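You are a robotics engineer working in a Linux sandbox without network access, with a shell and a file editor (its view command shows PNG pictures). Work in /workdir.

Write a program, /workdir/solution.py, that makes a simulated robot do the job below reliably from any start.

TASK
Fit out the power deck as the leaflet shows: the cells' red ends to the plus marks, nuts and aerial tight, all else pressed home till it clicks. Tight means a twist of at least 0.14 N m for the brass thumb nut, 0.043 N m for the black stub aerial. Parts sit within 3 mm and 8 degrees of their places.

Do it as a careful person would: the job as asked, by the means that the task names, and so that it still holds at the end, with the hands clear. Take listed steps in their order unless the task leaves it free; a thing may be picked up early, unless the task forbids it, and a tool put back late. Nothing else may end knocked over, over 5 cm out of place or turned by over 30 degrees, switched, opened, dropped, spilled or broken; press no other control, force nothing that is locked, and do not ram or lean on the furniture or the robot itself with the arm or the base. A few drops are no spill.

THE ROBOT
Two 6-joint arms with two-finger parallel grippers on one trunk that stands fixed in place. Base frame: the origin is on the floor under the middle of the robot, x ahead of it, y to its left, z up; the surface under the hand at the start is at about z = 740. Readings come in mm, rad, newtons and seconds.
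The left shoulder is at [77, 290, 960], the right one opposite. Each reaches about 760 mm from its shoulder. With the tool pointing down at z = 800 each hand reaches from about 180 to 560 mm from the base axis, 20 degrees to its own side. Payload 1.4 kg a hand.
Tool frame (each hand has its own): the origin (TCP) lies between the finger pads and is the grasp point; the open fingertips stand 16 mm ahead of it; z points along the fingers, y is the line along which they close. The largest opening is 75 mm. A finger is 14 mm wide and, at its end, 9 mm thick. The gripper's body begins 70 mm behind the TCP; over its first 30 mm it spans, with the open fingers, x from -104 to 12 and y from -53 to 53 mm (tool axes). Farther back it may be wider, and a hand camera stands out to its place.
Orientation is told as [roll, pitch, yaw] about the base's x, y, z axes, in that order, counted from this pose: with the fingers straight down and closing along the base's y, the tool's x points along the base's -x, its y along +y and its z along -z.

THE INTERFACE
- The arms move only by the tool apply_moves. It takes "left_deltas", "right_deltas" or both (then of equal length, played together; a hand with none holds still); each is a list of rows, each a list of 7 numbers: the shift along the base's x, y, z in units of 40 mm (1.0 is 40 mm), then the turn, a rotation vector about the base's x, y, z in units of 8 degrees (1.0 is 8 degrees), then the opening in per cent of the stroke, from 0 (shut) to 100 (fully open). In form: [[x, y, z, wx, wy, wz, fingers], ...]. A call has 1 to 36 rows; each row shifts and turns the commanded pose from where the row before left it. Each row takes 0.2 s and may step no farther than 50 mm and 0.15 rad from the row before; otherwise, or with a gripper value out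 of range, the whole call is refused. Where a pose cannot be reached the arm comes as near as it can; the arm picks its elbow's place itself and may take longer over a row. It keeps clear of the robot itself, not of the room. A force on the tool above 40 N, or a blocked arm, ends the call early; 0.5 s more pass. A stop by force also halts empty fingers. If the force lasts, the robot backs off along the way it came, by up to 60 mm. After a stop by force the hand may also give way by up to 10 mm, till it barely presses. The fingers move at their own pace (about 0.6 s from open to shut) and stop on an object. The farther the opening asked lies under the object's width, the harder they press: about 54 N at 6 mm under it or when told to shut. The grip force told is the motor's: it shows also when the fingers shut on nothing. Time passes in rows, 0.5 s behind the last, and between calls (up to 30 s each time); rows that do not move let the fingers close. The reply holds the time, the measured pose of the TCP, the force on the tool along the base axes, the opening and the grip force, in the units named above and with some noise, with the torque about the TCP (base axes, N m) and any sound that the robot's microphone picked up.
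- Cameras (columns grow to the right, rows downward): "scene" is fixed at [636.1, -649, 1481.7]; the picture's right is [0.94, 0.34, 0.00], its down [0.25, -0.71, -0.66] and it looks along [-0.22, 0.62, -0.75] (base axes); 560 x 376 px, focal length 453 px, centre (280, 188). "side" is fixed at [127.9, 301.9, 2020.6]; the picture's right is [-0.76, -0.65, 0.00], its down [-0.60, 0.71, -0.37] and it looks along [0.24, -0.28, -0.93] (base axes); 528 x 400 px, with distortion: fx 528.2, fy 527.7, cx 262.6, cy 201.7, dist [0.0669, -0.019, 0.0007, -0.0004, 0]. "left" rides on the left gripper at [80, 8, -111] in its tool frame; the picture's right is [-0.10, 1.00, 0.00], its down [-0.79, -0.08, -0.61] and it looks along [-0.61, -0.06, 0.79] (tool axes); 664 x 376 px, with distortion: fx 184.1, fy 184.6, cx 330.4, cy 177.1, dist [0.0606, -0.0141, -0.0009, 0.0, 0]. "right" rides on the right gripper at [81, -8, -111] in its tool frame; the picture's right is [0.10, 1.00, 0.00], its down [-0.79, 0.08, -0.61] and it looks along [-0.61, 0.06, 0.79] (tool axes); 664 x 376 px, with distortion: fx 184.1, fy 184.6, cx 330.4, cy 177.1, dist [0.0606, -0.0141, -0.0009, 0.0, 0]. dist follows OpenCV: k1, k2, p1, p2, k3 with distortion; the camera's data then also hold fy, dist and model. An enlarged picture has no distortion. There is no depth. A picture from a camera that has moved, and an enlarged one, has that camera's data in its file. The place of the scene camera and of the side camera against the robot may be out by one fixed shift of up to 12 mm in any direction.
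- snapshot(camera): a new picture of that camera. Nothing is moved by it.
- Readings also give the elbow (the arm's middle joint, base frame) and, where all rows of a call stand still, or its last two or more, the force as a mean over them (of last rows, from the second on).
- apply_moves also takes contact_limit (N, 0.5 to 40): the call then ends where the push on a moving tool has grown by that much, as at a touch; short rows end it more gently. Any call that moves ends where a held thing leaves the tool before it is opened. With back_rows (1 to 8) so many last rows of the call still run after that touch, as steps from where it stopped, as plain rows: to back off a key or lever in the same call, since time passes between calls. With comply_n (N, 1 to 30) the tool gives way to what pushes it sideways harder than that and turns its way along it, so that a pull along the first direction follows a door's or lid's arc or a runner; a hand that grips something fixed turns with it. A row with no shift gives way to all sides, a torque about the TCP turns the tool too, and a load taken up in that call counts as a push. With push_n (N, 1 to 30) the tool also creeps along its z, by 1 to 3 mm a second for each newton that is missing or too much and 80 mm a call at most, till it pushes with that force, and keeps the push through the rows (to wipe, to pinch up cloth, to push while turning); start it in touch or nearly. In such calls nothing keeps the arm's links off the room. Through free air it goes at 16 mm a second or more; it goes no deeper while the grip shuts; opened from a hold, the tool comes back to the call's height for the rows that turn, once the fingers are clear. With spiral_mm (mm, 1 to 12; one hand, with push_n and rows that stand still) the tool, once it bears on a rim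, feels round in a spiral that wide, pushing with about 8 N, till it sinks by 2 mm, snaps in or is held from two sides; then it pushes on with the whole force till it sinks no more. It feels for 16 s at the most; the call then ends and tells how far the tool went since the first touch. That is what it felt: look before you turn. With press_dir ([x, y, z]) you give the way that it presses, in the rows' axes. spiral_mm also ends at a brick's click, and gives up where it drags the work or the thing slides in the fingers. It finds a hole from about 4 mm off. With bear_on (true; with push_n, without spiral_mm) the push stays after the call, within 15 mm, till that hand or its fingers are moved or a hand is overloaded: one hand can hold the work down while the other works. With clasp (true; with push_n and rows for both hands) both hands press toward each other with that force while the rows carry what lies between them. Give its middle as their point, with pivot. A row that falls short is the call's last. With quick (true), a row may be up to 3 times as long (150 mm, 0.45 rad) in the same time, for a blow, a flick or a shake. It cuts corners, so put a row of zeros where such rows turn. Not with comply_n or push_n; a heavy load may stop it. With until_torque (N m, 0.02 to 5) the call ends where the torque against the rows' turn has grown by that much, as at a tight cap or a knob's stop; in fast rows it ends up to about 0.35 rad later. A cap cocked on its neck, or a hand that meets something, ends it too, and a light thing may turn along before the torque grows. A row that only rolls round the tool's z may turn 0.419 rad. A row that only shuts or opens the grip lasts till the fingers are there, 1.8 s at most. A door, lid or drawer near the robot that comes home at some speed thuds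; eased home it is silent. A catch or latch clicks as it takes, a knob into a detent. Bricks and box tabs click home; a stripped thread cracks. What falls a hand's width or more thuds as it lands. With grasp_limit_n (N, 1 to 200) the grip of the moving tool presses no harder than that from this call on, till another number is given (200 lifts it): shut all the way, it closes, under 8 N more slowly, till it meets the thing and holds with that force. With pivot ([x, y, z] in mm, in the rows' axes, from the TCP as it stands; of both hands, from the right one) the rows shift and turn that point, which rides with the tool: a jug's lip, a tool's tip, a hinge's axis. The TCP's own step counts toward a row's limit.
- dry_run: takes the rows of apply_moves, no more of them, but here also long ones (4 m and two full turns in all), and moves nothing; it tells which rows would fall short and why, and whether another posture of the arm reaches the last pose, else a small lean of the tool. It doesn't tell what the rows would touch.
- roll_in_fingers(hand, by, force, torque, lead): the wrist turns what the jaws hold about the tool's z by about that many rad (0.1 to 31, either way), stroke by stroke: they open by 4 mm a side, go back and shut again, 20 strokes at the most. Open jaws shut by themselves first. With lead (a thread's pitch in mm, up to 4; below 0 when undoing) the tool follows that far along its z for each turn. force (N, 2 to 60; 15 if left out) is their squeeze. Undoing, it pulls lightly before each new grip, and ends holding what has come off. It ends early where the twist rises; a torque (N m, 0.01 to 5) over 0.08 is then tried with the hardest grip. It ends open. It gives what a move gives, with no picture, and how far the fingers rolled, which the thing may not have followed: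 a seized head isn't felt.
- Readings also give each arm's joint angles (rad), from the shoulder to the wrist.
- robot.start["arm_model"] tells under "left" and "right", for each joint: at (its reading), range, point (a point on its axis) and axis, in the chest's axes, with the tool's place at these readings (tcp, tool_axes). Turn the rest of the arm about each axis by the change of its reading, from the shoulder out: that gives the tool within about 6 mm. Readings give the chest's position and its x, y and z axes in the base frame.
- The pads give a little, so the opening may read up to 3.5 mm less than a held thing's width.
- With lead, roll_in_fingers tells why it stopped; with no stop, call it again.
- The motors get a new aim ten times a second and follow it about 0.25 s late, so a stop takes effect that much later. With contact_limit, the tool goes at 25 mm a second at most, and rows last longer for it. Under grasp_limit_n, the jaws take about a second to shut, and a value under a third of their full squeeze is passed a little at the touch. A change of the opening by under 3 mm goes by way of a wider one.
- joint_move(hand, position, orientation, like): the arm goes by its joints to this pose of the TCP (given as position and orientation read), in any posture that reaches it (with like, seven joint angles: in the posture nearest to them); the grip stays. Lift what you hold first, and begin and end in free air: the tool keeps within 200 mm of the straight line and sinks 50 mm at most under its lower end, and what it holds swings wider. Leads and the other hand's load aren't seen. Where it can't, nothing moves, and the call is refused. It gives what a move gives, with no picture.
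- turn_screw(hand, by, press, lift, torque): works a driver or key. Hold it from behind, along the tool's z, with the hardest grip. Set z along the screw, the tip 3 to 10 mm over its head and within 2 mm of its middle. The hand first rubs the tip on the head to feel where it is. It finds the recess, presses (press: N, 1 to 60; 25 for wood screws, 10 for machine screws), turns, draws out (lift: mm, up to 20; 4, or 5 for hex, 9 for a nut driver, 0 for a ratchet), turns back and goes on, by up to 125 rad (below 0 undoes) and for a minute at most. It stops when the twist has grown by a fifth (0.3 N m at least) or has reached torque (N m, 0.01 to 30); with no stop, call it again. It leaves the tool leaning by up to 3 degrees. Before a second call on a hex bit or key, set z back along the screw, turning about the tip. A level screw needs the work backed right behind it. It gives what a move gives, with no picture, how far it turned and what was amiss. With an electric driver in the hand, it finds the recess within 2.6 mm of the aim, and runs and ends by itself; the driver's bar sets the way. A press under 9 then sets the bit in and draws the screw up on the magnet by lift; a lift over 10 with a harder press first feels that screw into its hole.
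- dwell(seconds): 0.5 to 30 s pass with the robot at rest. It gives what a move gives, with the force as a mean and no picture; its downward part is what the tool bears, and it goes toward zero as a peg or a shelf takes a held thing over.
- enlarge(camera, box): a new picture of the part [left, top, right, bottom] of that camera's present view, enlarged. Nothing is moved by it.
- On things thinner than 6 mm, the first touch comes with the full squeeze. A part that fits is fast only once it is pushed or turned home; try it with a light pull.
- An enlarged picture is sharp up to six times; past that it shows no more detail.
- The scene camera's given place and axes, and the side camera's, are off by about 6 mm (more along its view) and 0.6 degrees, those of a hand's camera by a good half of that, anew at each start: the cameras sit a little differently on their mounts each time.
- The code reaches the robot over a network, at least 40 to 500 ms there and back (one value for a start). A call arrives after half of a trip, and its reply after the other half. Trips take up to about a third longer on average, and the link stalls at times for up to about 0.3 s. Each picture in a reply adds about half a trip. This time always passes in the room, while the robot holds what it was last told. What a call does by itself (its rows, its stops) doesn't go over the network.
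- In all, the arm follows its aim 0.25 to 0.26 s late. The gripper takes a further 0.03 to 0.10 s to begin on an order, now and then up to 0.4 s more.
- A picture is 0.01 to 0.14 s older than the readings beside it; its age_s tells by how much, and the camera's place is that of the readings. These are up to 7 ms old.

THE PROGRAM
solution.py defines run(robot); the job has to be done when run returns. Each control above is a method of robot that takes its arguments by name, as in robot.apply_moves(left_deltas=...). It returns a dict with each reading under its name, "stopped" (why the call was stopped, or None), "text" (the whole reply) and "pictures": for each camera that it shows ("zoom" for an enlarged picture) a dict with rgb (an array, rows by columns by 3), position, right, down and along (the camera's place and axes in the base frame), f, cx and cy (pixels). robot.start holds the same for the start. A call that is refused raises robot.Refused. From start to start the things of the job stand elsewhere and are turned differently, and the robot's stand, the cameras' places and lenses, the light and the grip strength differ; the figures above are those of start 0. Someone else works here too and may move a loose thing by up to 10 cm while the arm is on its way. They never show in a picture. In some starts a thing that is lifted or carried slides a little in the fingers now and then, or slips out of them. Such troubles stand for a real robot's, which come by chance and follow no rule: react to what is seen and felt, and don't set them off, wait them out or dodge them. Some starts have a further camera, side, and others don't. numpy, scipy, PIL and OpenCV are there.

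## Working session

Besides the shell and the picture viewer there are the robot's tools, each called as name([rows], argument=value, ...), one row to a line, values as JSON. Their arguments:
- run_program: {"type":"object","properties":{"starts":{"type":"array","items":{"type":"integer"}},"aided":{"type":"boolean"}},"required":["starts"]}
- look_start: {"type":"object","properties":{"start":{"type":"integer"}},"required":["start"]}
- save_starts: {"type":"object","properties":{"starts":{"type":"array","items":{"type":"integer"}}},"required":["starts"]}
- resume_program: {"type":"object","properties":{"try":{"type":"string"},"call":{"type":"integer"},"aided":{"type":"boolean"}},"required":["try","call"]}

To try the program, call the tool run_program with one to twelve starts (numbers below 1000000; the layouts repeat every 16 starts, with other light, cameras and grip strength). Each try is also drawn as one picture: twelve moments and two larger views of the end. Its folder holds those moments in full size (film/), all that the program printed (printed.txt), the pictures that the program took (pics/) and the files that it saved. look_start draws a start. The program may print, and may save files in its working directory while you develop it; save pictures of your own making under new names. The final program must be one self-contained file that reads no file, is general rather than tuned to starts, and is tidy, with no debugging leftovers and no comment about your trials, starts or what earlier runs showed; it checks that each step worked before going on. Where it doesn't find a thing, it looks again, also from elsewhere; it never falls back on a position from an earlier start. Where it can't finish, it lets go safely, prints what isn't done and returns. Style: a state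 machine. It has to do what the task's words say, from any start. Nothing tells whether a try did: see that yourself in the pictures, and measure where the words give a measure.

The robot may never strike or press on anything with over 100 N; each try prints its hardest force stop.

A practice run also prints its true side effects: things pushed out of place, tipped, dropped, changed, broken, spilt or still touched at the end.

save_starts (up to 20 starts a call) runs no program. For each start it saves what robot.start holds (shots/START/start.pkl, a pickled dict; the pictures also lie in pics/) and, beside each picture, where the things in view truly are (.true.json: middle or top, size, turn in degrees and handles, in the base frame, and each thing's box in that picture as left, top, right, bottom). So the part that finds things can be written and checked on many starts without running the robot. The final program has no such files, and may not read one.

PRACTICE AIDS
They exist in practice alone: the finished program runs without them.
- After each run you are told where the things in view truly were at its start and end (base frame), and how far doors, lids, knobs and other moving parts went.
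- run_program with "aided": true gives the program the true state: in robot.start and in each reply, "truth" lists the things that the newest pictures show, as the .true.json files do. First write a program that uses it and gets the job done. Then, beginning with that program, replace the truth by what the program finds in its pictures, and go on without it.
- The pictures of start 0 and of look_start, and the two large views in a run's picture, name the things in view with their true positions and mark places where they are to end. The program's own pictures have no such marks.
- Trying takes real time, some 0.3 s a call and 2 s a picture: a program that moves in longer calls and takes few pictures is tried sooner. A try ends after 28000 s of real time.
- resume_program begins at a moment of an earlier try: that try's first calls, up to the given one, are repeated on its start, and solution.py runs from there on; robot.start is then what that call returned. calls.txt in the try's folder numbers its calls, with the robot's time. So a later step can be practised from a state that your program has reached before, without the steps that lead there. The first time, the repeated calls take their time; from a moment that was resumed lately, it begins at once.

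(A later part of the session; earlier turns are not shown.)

```bash
cd /workdir; cat src/a_geom.py src/b_kin.py src/c_shapes.py
```

```text
import functools
import itertools
import math

import cv2
import numpy as np
from scipy import ndimage, spatial
from scipy.spatial.transform import Rotation

# ---------------------------------------------------------------------------
# Geometry: poses are 4 x 4 matrices, lengths are in mm, angles in rad
# ---------------------------------------------------------------------------

TABLE_Z = 740.0
DEG = math.pi / 180
DOWN = np.array([0.0, 0.0, -1.0])
TOOL_DOWN = np.diag([-1.0, 1.0, -1.0])


def rot(vector):
    return cv2.Rodrigues(np.asarray(vector, float).reshape(3, 1))[0]


def rotvec(matrix):
    return Rotation.from_matrix(matrix[:3, :3]).as_rotvec()


def rot_x(a):
    return rot([a, 0, 0])


def rot_y(a):
    return rot([0, a, 0])


def rot_z(a):
    return rot([0, 0, a])


def pose(place=(0, 0, 0), turn=None):
    out = np.eye(4)
    out[:3, 3] = place
    if turn is not None:
        out[:3, :3] = turn
    return out


def inv(p):
    return pose(-p[:3, :3].T @ p[:3, 3], p[:3, :3].T)


def apply(p, points):
    return np.asarray(points, float) @ p[:3, :3].T + p[:3, 3]


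def shifted(p, by):
    out = p.copy()
    out[:3, 3] += by
    return out


def twist(x):
    """The pose of a shift x[:3] and a rotation vector x[3:6]."""
    return pose(x[:3], rot(x[3:6]))


def untwist(p):
    return np.r_[p[:3, 3], rotvec(p)]


def difference(a, b):
    """Shift and rotation vector, in base axes, that lead from pose a to pose b."""
    return np.r_[b[:3, 3] - a[:3, 3], rotvec(b[:3, :3] @ a[:3, :3].T)]


def apart(a, b):
    """How far two poses are from each other, a turn counting as at 100 mm from its axis."""
    return norm(difference(a, b) * [1, 1, 1, 100, 100, 100])


def moved(p, by):
    return pose(p[:3, 3] + by[:3], rot(by[3:6]) @ p[:3, :3])


def motion_at(lever):
    """The matrix that carries a small shift and turn over to a point `lever` away."""
    out = np.eye(6)
    out[:3, 3:] = np.cross(np.eye(3), lever).T
    return out


def yaw_of(p):
    return math.atan2(p[1, 0], p[0, 0])


def level(p, z):
    """The upright pose at height z that is nearest to p."""
    return pose([*p[:2, 3], z], rot_z(yaw_of(p)))


def wrap(a):
    return (a + math.pi) % (2 * math.pi) - math.pi


def norm(v):
    return float(np.linalg.norm(v))


def unit(v):
    return np.asarray(v, float) / norm(v)


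def eased(rows):
    """Shares of a way, row by row, that start and end gently."""
    return (1 - np.cos(np.arange(1, rows + 1) * math.pi / rows)) / 2


def turned_about(point, turn):
    return pose(point - turn @ point, turn)


def tool_pose(position, orientation):
    return pose(position, Rotation.from_euler('xyz', orientation).as_matrix() @ TOOL_DOWN)


# ---------------------------------------------------------------------------
# Arm kinematics
# ---------------------------------------------------------------------------

JOINTS = [0, 1, 3, 4, 5, 6]
UPRIGHT = np.array([0, 0, 90, 90, 90, 0]) * DEG


class Kinematics:
    """Forward and inverse kinematics of one arm, from the robot's own arm model."""

    def __init__(self, start, side):
        model = start['arm_model'][side]
        chest = pose(start['chest position'])
        at = np.array(model['at'])[JOINTS]
        self.limits = np.array(model['range'])[JOINTS]
        self.points, self.axes = [], []
        link = chest
        for point, axis, turn in zip(np.array(model['point'])[JOINTS], np.array(model['axis'])[JOINTS], UPRIGHT - at):
            self.points.append(apply(link, point))
            self.axes.append(np.round(link[:3, :3] @ unit(axis)))
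            link = link @ turned_about(point, rot(unit(axis) * turn))
        self.points, self.axes = np.array(self.points), np.array(self.axes)
        self.tcp = pose(apply(link, model['tcp']), TOOL_DOWN)
        self.foot = np.r_[self.points[0, :2], 0.0]
        wrist = np.r_[self.points[5, :2], self.points[4, 2]]
        self.wrist_in_tool = apply(inv(self.tcp), wrist)
        self.wrist_drop = self.points[3, 2] - wrist[2]

    def frames(self, q):
        """The tool's pose, and each joint's point and axis, at joint angles q."""
        link, points, axes = np.eye(4), [], []
        for point, axis, turn in zip(self.points, self.axes, q - UPRIGHT):
            points.append(apply(link, point))
            axes.append(link[:3, :3] @ axis)
            link = link @ turned_about(point, rot(axis * turn))
        return link @ self.tcp, np.array(points), np.array(axes)

    def forward(self, q):
        return self.frames(q)[0]

    def inverse(self, tool):
        """Joint angles for a tool pose, or None where the wrist is too far out."""
        wrist = apply(tool, self.wrist_in_tool) - self.foot
        azimuth = math.atan2(wrist[1], wrist[0])
        turn = rot_z(-azimuth) @ tool[:3, :3] @ TOOL_DOWN
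        pitch = math.atan2(turn[0, 2], turn[2, 2])
        lean = -math.asin(np.clip(turn[1, 2], -1, 1))
        roll = math.atan2(turn[1, 0], turn[1, 1])
        shoulder, elbow, knuckle = ((p - self.foot)[[0, 2]] for p in self.points[1:4])
        reach = np.array([norm(wrist[:2]) + self.wrist_drop * math.sin(pitch),
                          wrist[2] + self.wrist_drop * math.cos(pitch)]) - shoulder
        upper, fore = elbow - shoulder, knuckle - elbow
        a, b, c = norm(upper), norm(fore), norm(reach)
        if not abs(a - b) + 20 < c < a + b - 0.5:
            return None
        rise = math.atan2(reach[1], reach[0])
        q2 = math.atan2(upper[1], upper[0]) - rise - math.acos((a * a + c * c - b * b) / (2 * a * c))
        q23 = math.atan2(fore[1], fore[0]) - rise + math.acos((b * b + c * c - a * a) / (2 * b * c))
        return UPRIGHT + [azimuth * self.axes[0, 2], q2, q23 - q2, pitch - q23,
                          lean * self.axes[4, 0], roll * self.axes[5, 2]]

    def margin(self, q):
        """How far the nearest joint is from its end; the elbow must also stay bent."""
        room = np.minimum(q - self.limits[:, 0], self.limits[:, 1] - q)
        return float(min(room.min(), q[2] - 0.36))

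    def length(self, start, end):
        """How many rows at full pace the way by the joints takes."""
        poses = [self.forward(start + (end - start) * share) for share in np.linspace(0, 1, 7)]
        steps = np.array([difference(a, b) for a, b in zip(poses, poses[1:])])
        return 6 * max(np.linalg.norm(steps[:, :3], axis=1).max() / 42, np.linalg.norm(steps[:, 3:], axis=1).max() / 0.13)


# ---------------------------------------------------------------------------
# Shapes: things are made of convex solids whose edges may be rounded
# ---------------------------------------------------------------------------

PALETTE = np.array([(215, 212, 200), (230, 230, 235), (180, 185, 195), (88, 95, 110), (55, 58, 68), (36, 37, 42),
                    (200, 165, 65), (205, 165, 30), (190, 50, 55), (215, 115, 45), (30, 115, 75), (55, 150, 165),
                    (45, 85, 195), (110, 50, 150), (160, 125, 85)])
(CREAM, WHITE, STEEL, GREY, SLATE, BLACK,
 BRASS, YELLOW, RED, ORANGE, GREEN, TEAL,
 BLUE, PURPLE, WOOD) = range(len(PALETTE))


class Solid:
    """The hull of two rings of corners, grown all round by `rounding`."""

    def __init__(self, lower, upper, colour, rounding=0.0, smooth=False, trust=1.0, crease=0.4):
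        self.rings = np.array([lower, upper], float)
        if self.normals()[-1] @ (self.rings[1].mean(0) - self.rings[0].mean(0)) < 0:
            self.rings = self.rings[:, ::-1]
        self.colour, self.rounding, self.smooth = colour, rounding, smooth
        self.trust, self.crease = trust, crease

    def placed(self, where):
        return Solid(*apply(where, self.rings), self.colour, self.rounding, self.smooth, self.trust, self.crease)

    def normals(self):
        """Outward normals of the sides, then of the lower and the upper end."""
        lower, upper = self.rings
        ahead, above = np.roll(lower, -1, 0), np.roll(upper, -1, 0)
        sides = np.cross(above - lower, upper - ahead)
        ends = [np.cross(ring - ring[0], np.roll(ring, -1, 0) - ring[0]).sum(0) for ring in self.rings]
        normals = np.vstack([sides, -ends[0], ends[1]])
        return normals / np.linalg.norm(normals, axis=1, keepdims=True)

    def faces(self):
        lower, upper = self.rings
        return [*np.stack([lower, np.roll(lower, -1, 0), np.roll(upper, -1, 0), upper], 1), lower, upper]


def box(x, y, width, depth, z0, z1, colour, rounding=0.0, **look):
    corners = np.array([[-1, -1], [1, -1], [1, 1], [-1, 1]]) * [width / 2 - rounding, depth / 2 - rounding] + [x, y]
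    return Solid(*(np.c_[corners, np.full(4, z)] for z in (z0 + rounding, z1 - rounding)), colour, rounding, **look)


def cylinder(x, y, diameter, z0, z1, colour, rounding=0.0, top=None, sides=24, **look):
    angles = np.arange(sides) * 2 * math.pi / sides
    circle = np.c_[np.cos(angles), np.sin(angles)] / math.cos(math.pi / sides) ** 0.6
    rings = [np.c_[circle * (d / 2 - rounding) + [x, y], np.full(sides, z)]
             for d, z in ((diameter, z0 + rounding), (top or diameter, z1 - rounding))]
    return Solid(*rings, colour, rounding, smooth=True, **look)


def socket(x, y, width, depth, z0, z1, colour, wall=2.5, lead=1.2, **look):
    """Four walls round a hole, bevelled at its mouth."""
    section = [(0, z0), (0, z1), (wall - lead, z1), (wall, z1 - lead), (wall, z0)]
    mitres = [[(x + i * (width / 2 - inset), y + j * (depth / 2 - inset), z) for inset, z in section]
              for i, j in ((-1, -1), (1, -1), (1, 1), (-1, 1))]
    return [Solid(mitres[k - 1], mitres[k], colour, **look) for k in range(4)]


def patch(x, y, width, depth, z, colour, trust=1.0):
    """A flat mark on a level face."""
    return box(x, y, width, depth, z, z + 0.02, colour, trust=trust, crease=0)


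def spot(x, y, diameter, z, colour, trust=1.0):
    """A round mark or hole on a level face."""
    return cylinder(x, y, diameter, z, z + 0.02, colour, trust=trust, crease=0)


class Shape:
    """Solids in one frame, with points along their edges to be matched against pictures."""

    def __init__(self, solids, spacing=1.2, counts=None):
        self.solids = solids
        self.corners = np.vstack([s.rings.reshape(-1, 3) for s in solids])
        self.colours = np.array([s.colour for s in solids])
        edges, planes, self.first_plane = [], [], []
        for index, solid in enumerate(solids):
            normals, (lower, upper) = solid.normals(), solid.rings
            n, sides = len(lower), normals[:-2]
            for a, b, other, crease in ((lower, np.roll(lower, -1, 0), normals[[-2] * n], solid.crease),
                                        (upper, np.roll(upper, -1, 0), normals[[-1] * n], solid.crease),
                                        (lower, upper, np.roll(sides, 1, 0), 0 if solid.smooth else solid.crease)):
                edges.append(np.c_[a, b, sides, other, np.tile([solid.rounding, solid.trust, crease, index], (n, 1))])
            anchors = np.vstack([lower, lower[:1], upper[:1]])
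            self.first_plane.append(sum(map(len, planes)))
            planes.append(np.c_[normals, (normals * anchors).sum(1) + 0.55 * solid.rounding - 0.06])
        edges, self.planes = np.vstack(edges), np.vstack(planes)
        lengths = np.linalg.norm(edges[:, 3:6] - edges[:, :3], axis=1)
        self.counts = np.diff(np.round(np.r_[0, np.cumsum(lengths)] / spacing)).astype(int) if counts is None else counts
        which = np.repeat(np.arange(len(edges)), self.counts)
        along = (np.arange(len(which)) - (np.cumsum(self.counts) - self.counts)[which] + 0.5) / self.counts[which]
        e = edges[which]
        self.points = e[:, :3] + (e[:, 3:6] - e[:, :3]) * along[:, None]
        self.tangents = (e[:, 3:6] - e[:, :3]) / lengths[which, None]
        self.face_a, self.face_b = e[:, 6:9], e[:, 9:12]
        self.rounding, self.trust, self.crease = e[:, 12:15].T
        self.owner = e[:, 15].astype(int)

    def cloud(self):
        """Points all over the shape, for keeping clear of it."""
        size = np.ptp(self.corners, axis=0)
        top, _ = self.surface_from(self.corners.mean(0) + [0, 0, 2000], int(size[0] * size[1] / 14))
        return np.vstack([(self.points + self.rounding[:, None] * (self.face_a + self.face_b) / 2)[::2], top])

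    def edges_from(self, eye):
        """Every edge point as it shows from `eye`, its outward direction and its weight (0 if it faces away)."""
        view = eye - self.points
        sees_a, sees_b = (self.face_a * view).sum(1) > 0, (self.face_b * view).sum(1) > 0
        middle = self.face_a + self.face_b
        middle /= np.linalg.norm(middle, axis=1, keepdims=True)
        outward = np.cross(self.tangents, view)
        outward /= np.linalg.norm(outward, axis=1, keepdims=True) * np.where((outward * middle).sum(1) < 0, -1, 1)[:, None]
        outline = sees_a != sees_b
        points = self.points + self.rounding[:, None] * np.where(outline[:, None], outward, middle)
        return points, outward, self.trust * np.where(outline, 1.0, self.crease * sees_a), outline

    def crossings(self, origins, directions, grow=0.0):
        """Where rays enter and leave each solid, in lengths of their direction vectors."""
        normals = self.planes[:, :3].T.astype(np.float32)
        room = (self.planes[:, 3] + grow).astype(np.float32) - origins.astype(np.float32) @ normals
        speed = directions.astype(np.float32) @ normals
        speed[speed == 0] = 1e-9
        when = room / speed
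        return (np.maximum.reduceat(np.where(speed < 0, when, -np.inf), self.first_plane, axis=1),
                np.minimum.reduceat(np.where(speed > 0, when, np.inf), self.first_plane, axis=1))

    def surface_from(self, eye, count):
        """Points scattered over what shows from `eye`, and the solids that they lie on."""
        low, high = self.corners.min(0), self.corners.max(0)
        rays = low + (high - low) * (np.arange(3 * count)[:, None] * [0.8191725, 0.6710436, 0.5497005] % 1) - eye
        enter, leave = self.crossings(eye[None], rays, 0.08)
        enter = np.where(enter < leave, enter, np.inf)
        hit = np.resize(np.flatnonzero(np.isfinite(enter.min(1))), count)
        return eye + rays[hit] * enter[hit].min(1, keepdims=True), enter[hit].argmin(1)

    def hides(self, points, eye, grow=0.0):
        enter, leave = self.crossings(points, eye - points, grow)
        return ((enter < leave) & (leave > 0.001) & (enter < 1)).any(1)

    def distance(self, points):
        """About how far each point lies outside the shape; negative inside."""
        outside = points.astype(np.float32) @ self.planes[:, :3].T.astype(np.float32) - self.planes[:, 3].astype(np.float32)
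        return np.maximum.reduceat(outside, self.first_plane, axis=1).min(1)
```

```bash
cd /workdir; cat src/d_vision.py
```

```text
# ---------------------------------------------------------------------------
# Vision: fitting shapes to the edges in a picture
# ---------------------------------------------------------------------------

class Picture:
    """An undistorted picture and its pinhole camera."""

    def __init__(self, data, balance=1.0):
        self.rgb = np.ascontiguousarray(data['rgb'] * balance, np.float32)
        self.f, self.centre = float(data['f']), np.array([data['cx'], data['cy']], float) - 0.5
        axes = Rotation.from_matrix(np.array([data['right'], data['down'], data['along']]).T).as_matrix()
        self.told = pose(data['position'], axes)
        self.size = np.array(self.rgb.shape[1::-1])
        self.soft = cv2.GaussianBlur(self.rgb, (0, 0), 0.7)

    def pixels(self, points):
        """Where points given in the camera's frame show."""
        return points[..., :2] / np.maximum(points[..., 2:], 1.0) * self.f + self.centre

    def rays(self, pixels):
        pixels = np.asarray(pixels, float)
        return np.concatenate([(pixels - self.centre) / self.f, np.ones(pixels.shape[:-1] + (1,))], -1)

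    def contains(self, pixels, border=0):
        return ((pixels >= border) & (pixels <= self.size - 1 - border)).all(-1)

    def covered(self, things):
        """A mask of the pixels that these (shape, pose, margin) cover."""
        mask = np.zeros(self.size[::-1], np.uint8)
        for shape, where, margin in things:
            for solid in shape.solids:
                seen = apply(where, solid.rings.reshape(-1, 3))
                if seen[:, 2].max() > 20:
                    hull = cv2.convexHull(np.clip(np.round(self.pixels(seen)), -2e4, 2e4).astype(np.int32))
                    cv2.fillConvexPoly(mask, hull, 1)
                    cv2.polylines(mask, [hull], True, 1, max(1, round(2 * (margin + solid.rounding) * self.f / seen[:, 2].max())))
        return mask > 0

    def sample(self, pixels):
        grid = np.ascontiguousarray(pixels, np.float32)
        return cv2.remap(self.soft, grid, None, cv2.INTER_LINEAR, borderMode=cv2.BORDER_REPLICATE)


class Outline:
    """The edge points of a shape that show in a picture; `blockers` are (shape, pose, margin) in the camera's frame."""

    def __init__(self, picture, shape, where, blockers=(), most=900, border=3):
        eye = inv(where)[:3, 3]
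        points, outward, weight, is_outline = shape.edges_from(eye)
        seen = apply(where, points)
        end_on = np.abs((shape.tangents * (points - eye)).sum(1)) > 0.97 * np.linalg.norm(points - eye, axis=1)
        index = np.flatnonzero((weight > 0) & ~end_on & (seen[:, 2] > 20) & picture.contains(picture.pixels(seen), border))
        if len(index) > 2 * most:
            index = index[np.linspace(0, len(index) - 1, 2 * most).astype(int)]
        index = index[~shape.hides(points[index], eye)]
        for other, place, margin in blockers:
            into = inv(place)
            index = index[~other.hides(apply(into, seen[index]), into[:3, 3], margin)]
        self.picture, self.index = picture, index
        self.points, self.outward, self.tangents = points[index], outward[index], shape.tangents[index]
        self.weight, self.is_outline = weight[index], is_outline[index]

    def __len__(self):
        return len(self.index)

    def project(self, where):
        """The points in the camera's frame, their pixels and the edges' outward normals in the picture."""
        seen = apply(where, self.points)
        pixels = self.picture.pixels(seen)
        along = self.picture.pixels(seen + 0.1 * self.tangents @ where[:3, :3].T) - pixels
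        normals = np.c_[along[:, 1], -along[:, 0]] / np.linalg.norm(along, axis=1, keepdims=True)
        across = self.picture.pixels(seen + 0.1 * self.outward @ where[:3, :3].T) - pixels
        return seen, pixels, normals * np.where((normals * across).sum(1) < 0, -1, 1)[:, None]


def edge_candidates(picture, pixels, normals, reach, keep=3):
    """The strongest colour steps across each edge point: their offsets in pixels and their strengths."""
    steps = np.arange(-reach - 2, reach + 3)
    line = pixels[:, None] + steps[:, None] * normals[:, None]
    along = np.c_[-normals[:, 1], normals[:, 0]][:, None]
    profile = sum(picture.sample(line + k * along) for k in (-2, 0, 2)) / 3
    slope = np.linalg.norm(profile[:, 2:] - profile[:, :-2], axis=2) / 2
    before, here, after = slope[:, :-2], slope[:, 1:-1], slope[:, 2:]
    peaks = np.where((here >= before) & (here > after), here, 0)
    best = np.argsort(-peaks, axis=1)[:, :keep]
    before, here, after, strength = (np.take_along_axis(a, best, 1) for a in (before, here, after, peaks))
    return best - reach + np.clip((after - before) / np.maximum(2 * (2 * here - before - after), 1e-6), -0.5, 0.5), strength


def edge_jacobian(picture, seen, normals, pivot):
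    """How the edge points move along their normals as the shape shifts and turns about `pivot`."""
    depth = seen[:, 2:]
    shift = picture.f / depth * np.c_[normals, -(normals * seen[:, :2]).sum(1, keepdims=True) / depth]
    return np.c_[shift, np.cross(seen - pivot, shift)]


def spread(axes, shift, turn):
    """Information matrix of a pose known to within `shift` mm and `turn` degrees along the given axes."""
    both = np.kron(np.eye(2), axes[:3, :3])
    return both @ np.diag(1 / np.r_[np.ones(3) * shift, np.ones(3) * turn * DEG] ** 2) @ both.T


class Fit:
    """A shape's pose in the camera's frame, drawn from `guess` to the picture's edges and held by a prior."""

    def __init__(self, picture, shape, guess, prior, information, blockers=(), reaches=(8, 4, 3), most=900):
        self.pose, self.score, self.count, self.evidence = guess, 0.0, 0, np.zeros((6, 6))
        for reach in reaches:
            self.outline = outline = Outline(picture, shape, self.pose, blockers, most)
            if len(outline) < 12:
                return
            _, pixels, normals = outline.project(self.pose)
            offsets, strength = edge_candidates(picture, pixels, normals, reach)
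            targets = (pixels * normals).sum(1, keepdims=True) + offsets
            sure = strength ** 2 / (strength ** 2 + 5.0 ** 2)
            sure *= np.sqrt(strength / np.maximum(strength.max(1, keepdims=True), 1e-6))
            for width in np.geomspace(reach * 0.6, max(0.9, reach * 0.2), 5):
                seen = apply(self.pose, outline.points)
                errors = targets - (picture.pixels(seen) * normals).sum(1, keepdims=True)
                belief = sure / (1 + (errors / width) ** 2) ** 2
                pick = belief.argmax(1)[:, None]
                error, belief = np.take_along_axis(errors, pick, 1)[:, 0], np.take_along_axis(belief, pick, 1)[:, 0]
                jacobian = edge_jacobian(picture, seen, normals, self.pose[:3, 3])
                noise = 0.6 ** 2 + (0.22 * picture.f / seen[:, 2]) ** 2
                weights = belief * outline.weight / noise
                # Glare and blur make a whole outline swell or shrink, which must not be taken for nearness.
                swell = weights * outline.is_outline
                weighted = jacobian.T * weights - np.outer(swell @ jacobian, swell) / (swell.sum() + 5 / noise.mean())
                self.evidence = weighted @ jacobian
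                pull = weighted @ error + information @ difference(self.pose, prior)
                self.pose = moved(self.pose, np.linalg.solve(self.evidence + information, pull))
        self.error, self.belief, self.count = error, belief, len(outline)
        matched = (np.abs(errors) < 1.5) & (strength > 3.0)
        self.score = float(np.average(matched.any(1), weights=outline.weight))

    def doubt(self, shift, turn):
        """The covariance of what the picture alone says, with so much added for errors common to all its edges."""
        lever = motion_at(-self.pose[:3, :3] @ self.outline.points.mean(0))
        common = lever @ np.linalg.inv(spread(np.eye(4), shift, turn)) @ lever.T
        return np.linalg.inv(self.evidence + spread(np.eye(4), 100, 60)) + common


def colour_bins(rgb):
    return np.clip(rgb, 0, 255).astype(int) // 8 @ [1024, 32, 1]


def colour_density(rgb, blur):
    counts = np.bincount(colour_bins(rgb).ravel(), minlength=32 ** 3).reshape(32, 32, 32)
    return ndimage.gaussian_filter(counts / counts.sum(), blur).ravel().astype(np.float32)


def appearances(colour, metal):
    """How likely a surface is to show in each colour, given shade, glare and the camera's cast."""
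    chance, n = np.random.default_rng(0), 40000
    shade = np.exp(chance.normal(-0.2, 0.65, (n, 1)) if metal else chance.normal(0, 0.42, (n, 1)))
    sheen = chance.exponential(np.where(chance.random((n, 1)) < (0.5 if metal else 0.2), 50, 4))
    return colour_density((np.array(colour) * shade + sheen) * chance.normal(1, 0.07, (n, 3)), 0.8)


APPEARANCES = np.array([appearances(colour, k in (BRASS, STEEL)) for k, colour in enumerate(PALETTE)])


class Cues:
    """Maps of a shrunken picture: where it shows an edge of each direction, and each colour of the kit."""

    DIRECTIONS = 12

    def __init__(self, picture, shrink, reach, blockers=()):
        self.picture, self.shrink, self.reach = picture, shrink, reach
        small = cv2.resize(picture.rgb, None, fx=1 / shrink, fy=1 / shrink, interpolation=cv2.INTER_AREA)
        free = cv2.resize(picture.covered(blockers).astype(np.uint8), small.shape[1::-1]) == 0
        self.common = colour_density(small[free], 1.0) * 0.5 + 1e-5
        colours = self.likeness(np.arange(len(PALETTE))[:, None, None], small)
        small = cv2.GaussianBlur(small, (0, 0), 0.7)
        gx, gy = (cv2.Sobel(small, cv2.CV_32F, *order, scale=1 / 8) for order in ((1, 0), (0, 1)))
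        xx, xy, yy = (gx * gx).sum(2), (gx * gy).sum(2), (gy * gy).sum(2)
        edges = []
        for angle in np.arange(self.DIRECTIONS) * math.pi / self.DIRECTIONS:
            c, s = math.cos(angle), math.sin(angle)
            across = np.maximum(c * c * xx + 2 * c * s * xy + s * s * yy, 0)
            edges.append((across / (xx + yy + 1e-3)) ** 4 * np.sqrt(across / (across + 12.0 ** 2)))
        maps = np.where(free, np.concatenate([edges, colours]), np.float32(0.12))
        maps = np.pad(maps, [(0, 0), *[(2 * reach + 1,) * 2] * 2], constant_values=0.12)
        self.windows = np.lib.stride_tricks.sliding_window_view(maps, (2 * reach + 1,) * 2, axis=(1, 2))

    def likeness(self, colours, rgb):
        """How much more these pixels look like the given colours of the kit than like the picture at large."""
        likely = APPEARANCES[colours, colour_bins(rgb)]
        return likely / (likely + self.common[colour_bins(rgb)])

    def gather(self, pixels, channels):
        spots = np.round((pixels + 0.5) / self.shrink - 0.5).astype(int) + self.reach + 1
        spots = np.clip(spots, 0, np.array(self.windows.shape[2:0:-1]) - 1)
        return self.windows[channels, spots[..., 1], spots[..., 0]]

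    def edge_match(self, pixels, normals):
        """For each shift within reach, the mean response at these edge points."""
        ways = np.round(np.arctan2(normals[..., 1], normals[..., 0]) / math.pi * self.DIRECTIONS).astype(int)
        return self.gather(pixels, ways % self.DIRECTIONS).mean(-3)

    def colour_match(self, pixels, colours):
        return self.gather(pixels, self.DIRECTIONS + colours).mean(-3)


def by_weight(weights, count):
    """Indices spread evenly over the weights."""
    return np.searchsorted(np.cumsum(weights), (np.arange(count) + 0.5) / count * weights.sum())


def swung(picture, where, shift):
    """The pose turned about the camera so that the picture's middle shifts by so many pixels."""
    a, b = unit(picture.rays(picture.size / 2)), unit(picture.rays(picture.size / 2 + shift))
    return pose(turn=rot(np.cross(a, b))) @ where


def search(picture, shape, guesses, radius, blockers=(), keep=3, shrink=2):
    """The best matches of a shape's edges within `radius` pixels of the guessed poses, best first."""
    cues, found = Cues(picture, shrink, int(radius / shrink)), []
    for guess in guesses:
        outline = Outline(picture, shape, guess, blockers, most=200)
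        if len(outline) < 12:
            continue
        _, pixels, normals = outline.project(guess)
        chosen = by_weight(outline.weight, 150)
        scores = cues.edge_match(pixels[chosen], normals[chosen])
        for _ in range(2):
            _, score, _, at = cv2.minMaxLoc(scores)
            found.append((score, swung(picture, guess, (np.array(at) - cues.reach) * shrink)))
            cv2.circle(scores, at, 4, 0, -1)
    found.sort(key=lambda item: -item[0])
    return [where for _, where in found[:keep]]


def locate(picture, shape, guess, covariance, blockers=(), good=0.75):
    """Fit a shape whose pose in the camera's frame is known to within a covariance, searching till the fit is good."""
    outline, information = Outline(picture, shape, guess, blockers, most=200), np.linalg.inv(covariance)
    doubt, chance, fits = 0.0, np.random.default_rng(0), []
    if len(outline) >= 12:
        seen, _, normals = outline.project(guess)
        jacobian = edge_jacobian(picture, seen, normals, guess[:3, 3])
        doubt = math.sqrt(np.percentile((jacobian @ covariance * jacobian).sum(1), 80))
    if doubt <= 3:
        return Fit(picture, shape, guess, guess, information, blockers, (8, 5, 3))
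    best, middle = None, outline.points.mean(0)
    for scale in (1.3, 0.7, 2.0, 0.7):
        about = best.pose if scale < 1 else guess
        starts = [about]
        for change in chance.multivariate_normal(np.zeros(6), scale ** 2 * covariance, 40 if doubt > 9 else 12):
            other = moved(about, change)
            starts.append(swung(picture, other, picture.pixels(apply(about, middle)) - picture.pixels(apply(other, middle))))
        starts = search(picture, shape, starts, min(2.7 * scale * doubt, 150), blockers, keep=4, shrink=3 if doubt > 9 else 2)
        fits += [Fit(picture, shape, start, guess, information, blockers, (14, 9, 6, 4, 3)) for start in starts or [guess]]
        best = max(fits, key=lambda fit: fit.score)
        if best.score > good:
            break
    return best


def white_balance(picture, shape, where):
    """Gains that take the camera's colour cast off the cream parts of a shape."""
    surface, solids = shape.surface_from(inv(where)[:3, 3], 400)
    pixels = picture.pixels(apply(where, surface))
    rgb = picture.sample(pixels[None])[0][picture.contains(pixels) & (shape.colours[solids] == CREAM)]
    rgb = rgb[(rgb.max(1) < 245) & (rgb.min(1) > 110)]
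    if len(rgb) < 15:
        return np.ones(3)
    gains = np.median(PALETTE[CREAM] / rgb * rgb.mean(1, keepdims=True), axis=0)
    return gains / gains.mean()


class Posture:
    """One way in which a shape can rest on the table, with templates to find it by."""

    def __init__(self, shape, rest, turns):
        self.shape, self.rest, self.turns, self.templates = shape, rest, np.asarray(turns), {}
        self.height = apply(rest, shape.corners)[:, 2].max()

    def seen_from(self, elevation):
        """Edge points, their tangents, surface points and their colours at each turn, for an eye toward +x."""
        if elevation not in self.templates:
            shape, rows, views = self.shape, [], {}
            for turn in self.turns:
                near = round(turn / 0.26)
                if near not in views:
                    eye = apply(inv(self.rest) @ pose(turn=rot_z(-0.26 * near) @ rot_y(-elevation)), [350, 0, 0])
                    points, _, weight, _ = shape.edges_from(eye)
                    edge = by_weight(weight, 250)
                    edge = edge[~shape.hides(points[edge], eye)]
                    edge = edge[by_weight(np.ones(len(edge)), 56)]
                    surface, solids = shape.surface_from(eye, 40)
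                    views[near] = points[edge], points[edge] + 0.1 * shape.tangents[edge], surface, shape.colours[solids]
                where = pose(turn=rot_z(turn)) @ self.rest
                rows.append([*(apply(where, points) for points in views[near][:3]), views[near][3]])
            self.templates[elevation] = [np.array(column) for column in zip(*rows)]
        return self.templates[elevation]

    def match(self, cues, camera, pixel):
        """The best score and pose of this posture round a pixel."""
        picture = cues.picture
        place = ground(picture, camera, pixel, TABLE_Z + self.height / 2) - [0, 0, self.height / 2]
        eye = unit(camera[:3, 3] - place)
        facing = rot_z(math.atan2(eye[1], eye[0]))
        *points, colours = self.seen_from(round(math.asin(eye[2]) / 0.17) * 0.17)
        edge, ahead, surface = (picture.pixels(apply(inv(camera) @ pose(place, facing), p)) for p in points)
        scores = cues.colour_match(surface, colours)
        if scores.max() < 0.3:
            return 0.0, None
        scores *= cues.edge_match(edge, (ahead - edge)[..., ::-1] * [1, -1])
        turn, row, column = np.unravel_index(scores.argmax(), scores.shape)
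        pixel = pixel + (np.array([column, row]) - cues.reach) * cues.shrink
        place = ground(picture, camera, pixel, TABLE_Z + self.height / 2) - [0, 0, self.height / 2]
        return float(scores.max()), pose(place, facing @ rot_z(self.turns[turn])) @ self.rest


def ground(picture, camera, pixels, z=TABLE_Z):
    """Where the rays through pixels come down to a height."""
    rays = picture.rays(pixels) @ camera[:3, :3].T
    return camera[:3, 3] + rays * (z - camera[2, 3]) / np.minimum(rays[..., 2:], -1e-3)
```

```bash
cd /workdir; cat src/e_kit.py
```

```text
# ---------------------------------------------------------------------------
# The kit. Each part's frame has its origin under its middle and lies parallel
# to the deck's once the part is seated. The deck's origin is on its plate,
# with x toward the arming socket and y toward the board's side.
# ---------------------------------------------------------------------------

DECK_Z = TABLE_Z + 8


def deck_solids():
    faint = dict(rounding=0.4, trust=0.45)
    solids = [box(0, 0, 220, 100, -4, 0, CREAM, 0.4), box(0, 0, 256, 110, -8, -4, SLATE, **faint)]
    for s in (1, -1):
        solids += [box(0, s * 52.8, 24, 5.2, -4, 3.2, SLATE, **faint), box(s * 112.8, 0, 5.2, 16, -4, 3.2, SLATE, **faint),
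                   spot(s * 122, 0, 7, -3.5, STEEL, 0.3), patch(-23, s * 17, 9, 9, 0.05, RED),
                   box(-88, s * 39.7, 15.4, 15.4, 0, 23.6, CREAM, **faint), box(-66, s * 17, 56, 10, 0, 4.3, CREAM, **faint),
                   cylinder(-88, s * 39.7, 3.8, 21.6, 29.4, BRASS, 1.2, sides=12, crease=0)]
        for t in (1, -1):
            solids += [box(t * 103.8, s * 52.8, 14.5, 5.2, -4, 3.2, SLATE, **faint),
                       box(t * 112.8, s * 45.8, 5.2, 19.2, -4, 3.2, SLATE, **faint),
                       box(-66 + t * 35.05, s * 17, 3.3, 18, 0, 19.8, CREAM, **faint)]
            solids += [box(-66 + t * 24, s * 17 + u * 10.9, 5.8, 2.9, 0, 16, CREAM, **faint) for u in (1, -1)]
    solids += [cylinder(x, y, 8, 0, 8, CREAM, sides=16, **faint) for x, y in ((-6, 41), (46, 41), (98, 41), (46, 0))]
    for x in (-6, 98):
        solids += [cylinder(x, 0, 10, 0, 8, CREAM, sides=16, **faint), cylinder(x, 0, 4.8, 8, 16.5, STEEL, sides=12, **faint)]
    solids += [cylinder(x, -33, 3.8, -1, 5.7, BRASS, 1.0, sides=12, crease=0) for x in (20, 40)]
    return solids + socket(74, -33, 19.35, 12.35, 0, 7, YELLOW, 2.3, 1.0)


def board_solids():
    solids = [box(0, 0, 119.9, 57.9, 0, 1.7, GREEN), cylinder(52, 18, 7.7, 1.7, 10.5, SLATE, 0.4, sides=16)]
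    solids += [spot(x, -19, 6, 1.7, SLATE) for x in (-52, 52)]
    for x, y, width, depth in ((-44, 14, 15.7, 21.7), (-14, 14, 15.7, 21.7), (26, 14, 27.3, 17.3), (22, -17, 17.3, 15.3)):
        solids += socket(x, y, width, depth, 1.7, 8.75, BLACK, 2.3, 1.15)
    for x, colour in ((-26, RED), (-4, BLUE)):
        solids += socket(x, -16, 7.8, 20.8, 1.7, 8.7, colour, 2.8, 1.5)
    return solids


def nut_solids():
    return [cylinder(0, 0, 22.2, 9.3, 17.7, BRASS, 0.4, sides=32), cylinder(0, 0, 10.8, 0, 9.8, BRASS, 0.4),
            spot(0, 0, 5.8, 17.7, BLACK, 0.7)]


def cell_solids():
    lying = pose([0, 0, 9], rot_y(90 * DEG))
    return [s.placed(lying) for s in (cylinder(0, 0, 18, -32.4, 30.6, TEAL, 0.4, sides=32),
                                      cylinder(0, 0, 18.1, 19.4, 30.5, RED, sides=32, crease=1),
                                      cylinder(0, 0, 6, 29.6, 32.4, STEEL, sides=12, trust=0.3))]


def clamp_solids():
    return [box(0, 0, 16, 94, 0, 10.6, ORANGE, 0.7)]


def charger_solids():
    return [box(0, 0, 22, 12, 0, 7.4, BLACK), box(0, 0, 31.8, 21.9, 7.4, 8.8, GREEN),
            box(9.45, 0, 14.7, 13.9, 8.8, 16.1, STEEL, 0.6), box(-8, 0, 10, 10, 8.8, 15.5, SLATE, 1.5)]


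def driver_solids():
    return [box(0, 0, 10, 16, 0, 7.4, BLACK), box(0, 0, 16, 21.9, 7.4, 8.8, PURPLE),
            box(0, 0, 13.9, 13.9, 8.8, 9.6, STEEL, trust=0.4),
            *[box(i * 3.2, 0, 1.1, 13.9, 9.3, 19.9, STEEL, trust=0.6) for i in range(-2, 3)]]


def relay_solids():
    return [box(0, 0, 12, 10, 0, 7.5, BLACK), box(0, 0, 17.8, 15.8, 7.2, 25, BLACK, 0.9)]


def fuse_solids(colour):
    return [box(0, 0, 5.4, 18.9, 7.1, 19.5, colour, 0.6), *[box(0, y, 0.8, 5, 0, 7.4, STEEL) for y in (-4.75, 4.75)]]


def receiver_solids():
    return [box(0, 0, 36, 22, 0, 15.1, GREY, 1.6), cylinder(9, 0, 5.8, 14, 20.1, BRASS, 0.7, sides=16),
            patch(-8, 0, 16, 14, 15.15, WHITE)]


def link_solids():
    around, rings = np.arange(8) * math.pi / 4, []
    for a, z in [(0, 20), *[(a, 26.8) for a in np.linspace(0, math.pi, 7)], (math.pi, 20)]:
        radius = 4.55 + 1.8 * np.cos(around)
        rings.append(np.c_[radius * math.cos(a), 1.8 * np.sin(around), z + radius * math.sin(a)])
    return [box(0, 0, 14, 7, 0, 7.5, YELLOW), box(0, 0, 18.9, 11.9, 7.2, 20.8, YELLOW, 1.0),
            *[Solid(a, b, RED, smooth=True, trust=0.4, crease=0) for a, b in zip(rings, rings[1:])]]


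def aerial_solids():
    return [cylinder(0, 0, 14.4, 0, 8.5, BRASS, 0.3, crease=0.6), cylinder(0, 0, 13.8, 8.5, 22.8, BLACK, crease=0),
            cylinder(0, 0, 13.8, 22.8, 31.3, BLACK, top=5.3, crease=0),
            cylinder(0, 0, 5.6, 30.3, 62.6, BLACK, 0.6, top=4.65, sides=12, crease=0)]


def stand_solids():
    return [box(0, 0, 124, 63.5, 0, 8, GREY), *[patch(x, 0, 2, 15, 8, BLACK) for x in (20, 48)],
            *[box(x, y, 6, 3, 8, 12, GREY, trust=0.4) for x in (-50, -6) for y in (-27.8, -8.1, 8.1, 27.8)]]


def rest_solids():
    return [box(x, 0, 8, 64, 0, 10, WOOD) for x in (-36, 36)]


def finger_solids(gap, sections, rounding=0.0):
    """Both fingers in the tool's frame, from sections (z, front x, back x, inner y, outer y)."""
    solids = []
    for s in (1, -1):
        rings = [[(x, s * (gap / 2 + y), z) for x, y in ((back, inner), (front, inner), (front, outer), (back, outer))]
                 for z, front, back, inner, outer in sections]
        solids += [Solid(a, b, SLATE, rounding, crease=0) for a, b in zip(rings, rings[1:])]
    return solids


def fingertips(gap):
    """The ends of the fingers, exactly as they show."""
    shape = Shape(finger_solids(gap, [(15.1, 6.1, -4.45, 0.8, 2.27), (-4, 6.15, -22.3, 1.0, 5.63)], 0.85), 0.35)
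    shape.trust *= shape.points[:, 2] > -2.5
    return shape


@functools.lru_cache(None)
def hand_in_view(gap):
    """What of the gripper is in its own camera's way."""
    sections = (16, 7, -5.3, 0, 3.1), (-13, 7.2, -31, 0.2, 8), (-48, 8.3, -61.2, 2, 21), (-64, 9, -102, 2, 23)
    return Shape(finger_solids(gap, sections) + [box(-46, 0, 116, 110, -105, -64, SLATE), box(-44, 0, 70, 80, -210, -100, SLATE)], 50)


@functools.lru_cache(None)
def gripper(gap):
    """The room taken by the fingers, the gripper's body, the wrist and the camera on its rod."""
    sections = (16, 7, -7, 0, 9), (-13, 7.5, -31, 0.2, 9.5), (-48, 10, -63, 2, 23), (-62, 12, -104, 2, 26)
    camera = box(0, 0, 28, 46, -28, 1, SLATE).placed(pose([80, 0, -111], rot_y(-37.5 * DEG)))
    return Shape(finger_solids(gap, sections) + [box(-46, 0, 122, 114, -105, -62, SLATE), box(-44, 0, 76, 86, -210, -100, SLATE),
                                                 box(35, 0, 100, 34, -150, -124, SLATE), camera], 50)


class Kind:
    """A kind of thing: its shape, how it lies about, where the fingers can pinch it and how it goes in.

    `fold` is how often a turn about z brings it back to itself (0: always). A pinch is the axis along which the
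    fingers close, and the middle and size of the box that they close on. Above `floor` a seated part is free to grip.
    It meets its guides `entry` mm above its seat. A part on a thread is tight at a twist of `tight` N m.
    """

    def __init__(self, name, solids, fold, pinches=(), floor=0.0, entry=7.0, tight=0.0, lying=None, raised=0.0):
        self.name, self.shape, self.fold, self.floor, self.entry, self.tight = name, Shape(solids, 0.8), fold, floor, entry, tight
        self.pinches = [(axis, np.array(middle, float), np.array(size, float)) for axis, middle, size in pinches]
        low, high = self.shape.corners.min(0), self.shape.corners.max(0)
        self.middle, self.radius, self.top = (low + high) / 2, norm(high - low) / 2, high[2]
        self.bounds = box(*self.middle[:2], *(high - low)[:2], low[2], high[2], GREY)
        self.symmetries = [pose(turn=rot_z(k * 2 * math.pi / (fold or 24))) for k in range(fold or 24)]
        self.usual = self.posture(np.eye(3) if lying is None else lying, raised)
        self.at_rest = self.posture(np.eye(3)) if raised else self.usual

    def lowest(self, where):
        return min(apply(where, solid.rings)[..., 2].min() - solid.rounding for solid in self.shape.solids)

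    def posture(self, turn, raised=0.0):
        rest = pose(-turn @ self.middle, turn)
        rest[2, 3] += raised - self.lowest(rest)
        fold = self.fold if abs(turn[2, 2]) > 0.99 else 1
        count = math.ceil(max(24, 1.25 * self.radius) / fold) if fold else 1
        return Posture(self.shape, rest, np.arange(count) * 2 * math.pi / count / (fold or 1))

    def postures(self):
        """The ways in which the part can come to rest on the table, the proper one first."""
        points = [solid.rings.reshape(-1, 3) for solid in self.shape.solids]
        centre = np.average([p.mean(0) for p in points], axis=0, weights=[spatial.ConvexHull(p).volume for p in points])
        faces = spatial.ConvexHull(self.shape.corners - centre).equations
        faces = faces[np.argsort(-faces[:, 3])]
        stable = ((faces[:, :3] * -faces[:, 3:]) @ faces[:, :3].T + faces[:, 3] < 1e-3).all(1) & (faces[:, 3] > 2.2 * faces[0, 3])
        found = [self.at_rest]
        for up in -faces[stable & (self is not CELL), :3]:
            up = up if self.fold else np.array([norm(up[:2]), 0, up[2]])
            if all(other.rest[2, :3] @ turn[:3, :3] @ up < math.cos(12 * DEG) for other in found for turn in self.symmetries):
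                found.append(self.posture(rot_y(-math.acos(np.clip(up[2], -1, 1))) @ rot_z(-math.atan2(up[1], up[0]))))
        return found


X, Y = 0, 1
ON_SIDE = rot_y(90 * DEG)
DECK = Kind('deck', deck_solids(), 1)
STAND = Kind('stand', stand_solids(), 1)
STAND_BASE = Shape(stand_solids()[:1])
REST = Kind('board rest', rest_solids(), 2)
BOARD = Kind('board', board_solids(), 1, [(Y, (22, -1, 5.2), (17, 47.3, 7)), (X, (-29, 14, 5.2), (45.7, 21, 7))], 1.7, 8.5, raised=10)
NUT = Kind('thumb nut', nut_solids(), 0, [(Y, (0, 0, 13.5), (5, 22.2, 8.4))], 10.3, 6.8, tight=0.14)
CELL = Kind('cell', cell_solids(), 1, [(Y, (0, 0, 9), (16, 18, 9))], 2, 15.5)
CLAMP = Kind('clamp', clamp_solids(), 2, [(X, (0, 0, 5.3), (16, 16, 10))], 0.5, 5.8)
CHARGER = Kind('charger', charger_solids(), 1, [(Y, (7, 0, 12.4), (10, 13.9, 7)), (X, (1.9, 0, 12.2), (29.8, 9, 6.4))], 8.8)
DRIVER = Kind('driver', driver_solids(), 2, [(axis, (0, 0, 14.6), (13.9, 13.9, 10.5)) for axis in (X, Y)], 8.8)
RELAY = Kind('relay', relay_solids(), 2, [(axis, (0, 0, 16), (17.8, 15.8, 17)) for axis in (X, Y)], 8)
FUSES = RED_FUSE, BLUE_FUSE = [Kind(name, fuse_solids(colour), 2, [(Y, (0, 0, 13.3), (5.4, 18.9, 12.4))], 4, lying=ON_SIDE)
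                               for name, colour in (('red fuse', RED), ('blue fuse', BLUE))]
RECEIVER = Kind('receiver', receiver_solids(), 1, [(Y, (0, 0, 7.5), (16, 22, 12)), (X, (0, 0, 7.5), (36, 16, 12))], 2, 5.7)
LINK = Kind('arming link', link_solids(), 2, [(axis, (0, 0, 14), (18.9, 11.9, 12)) for axis in (Y, X)], 7.5)
AERIAL = Kind('aerial', aerial_solids(), 0, [(Y, (0, 0, 15), (4, 13.8, 14))], 8.5, 5, tight=0.043)

# The leaflet, step by step: what goes where on the deck
ON_BOARD = np.array([46, 19, 9.7])
LEAFLET = [[(BOARD, (46, 19, 8))],
           [(NUT, (-6, 0, 9.7)), (NUT, (98, 0, 9.7))],
           [(CELL, (-66, 17, 4.3)), (CELL, (-66, -17, 4.3))],
           [(CLAMP, (-88, 0, 23.6))],
           [(CHARGER, ON_BOARD + (26, 14, 0)), (DRIVER, ON_BOARD + (-44, 14, 0)), (DRIVER, ON_BOARD + (-14, 14, 0))],
           [(BLUE_FUSE, ON_BOARD + (-4, -16, 0)), (RED_FUSE, ON_BOARD + (-26, -16, 0)), (RELAY, ON_BOARD + (22, -17, 0))],
           [(RECEIVER, (30, -33, 0))],
           [(LINK, (74, -33, 0)), (AERIAL, (39, -33, 15.1))]]

# Upright faces of the jig and of the clamp that a fuse's blades can be pushed against: x points out of each
WALLS = [pose(place, rot_z(facing * DEG)) for s in (1, -1) for place, facing in (
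    *[((x, s * 55.4, -1.2), s * 90) for x in (-106, 0, 106)],
    *[((s * 115.4, y, -1.2), 90 - s * 90) for y in (-45.8, 45.8)],
    *[((-88 + s * 8, y, 29.6), 90 - s * 90) for y in (-30, 0, 30)])]
KINDS = list(dict.fromkeys(kind for step in LEAFLET for kind, _ in step))
```

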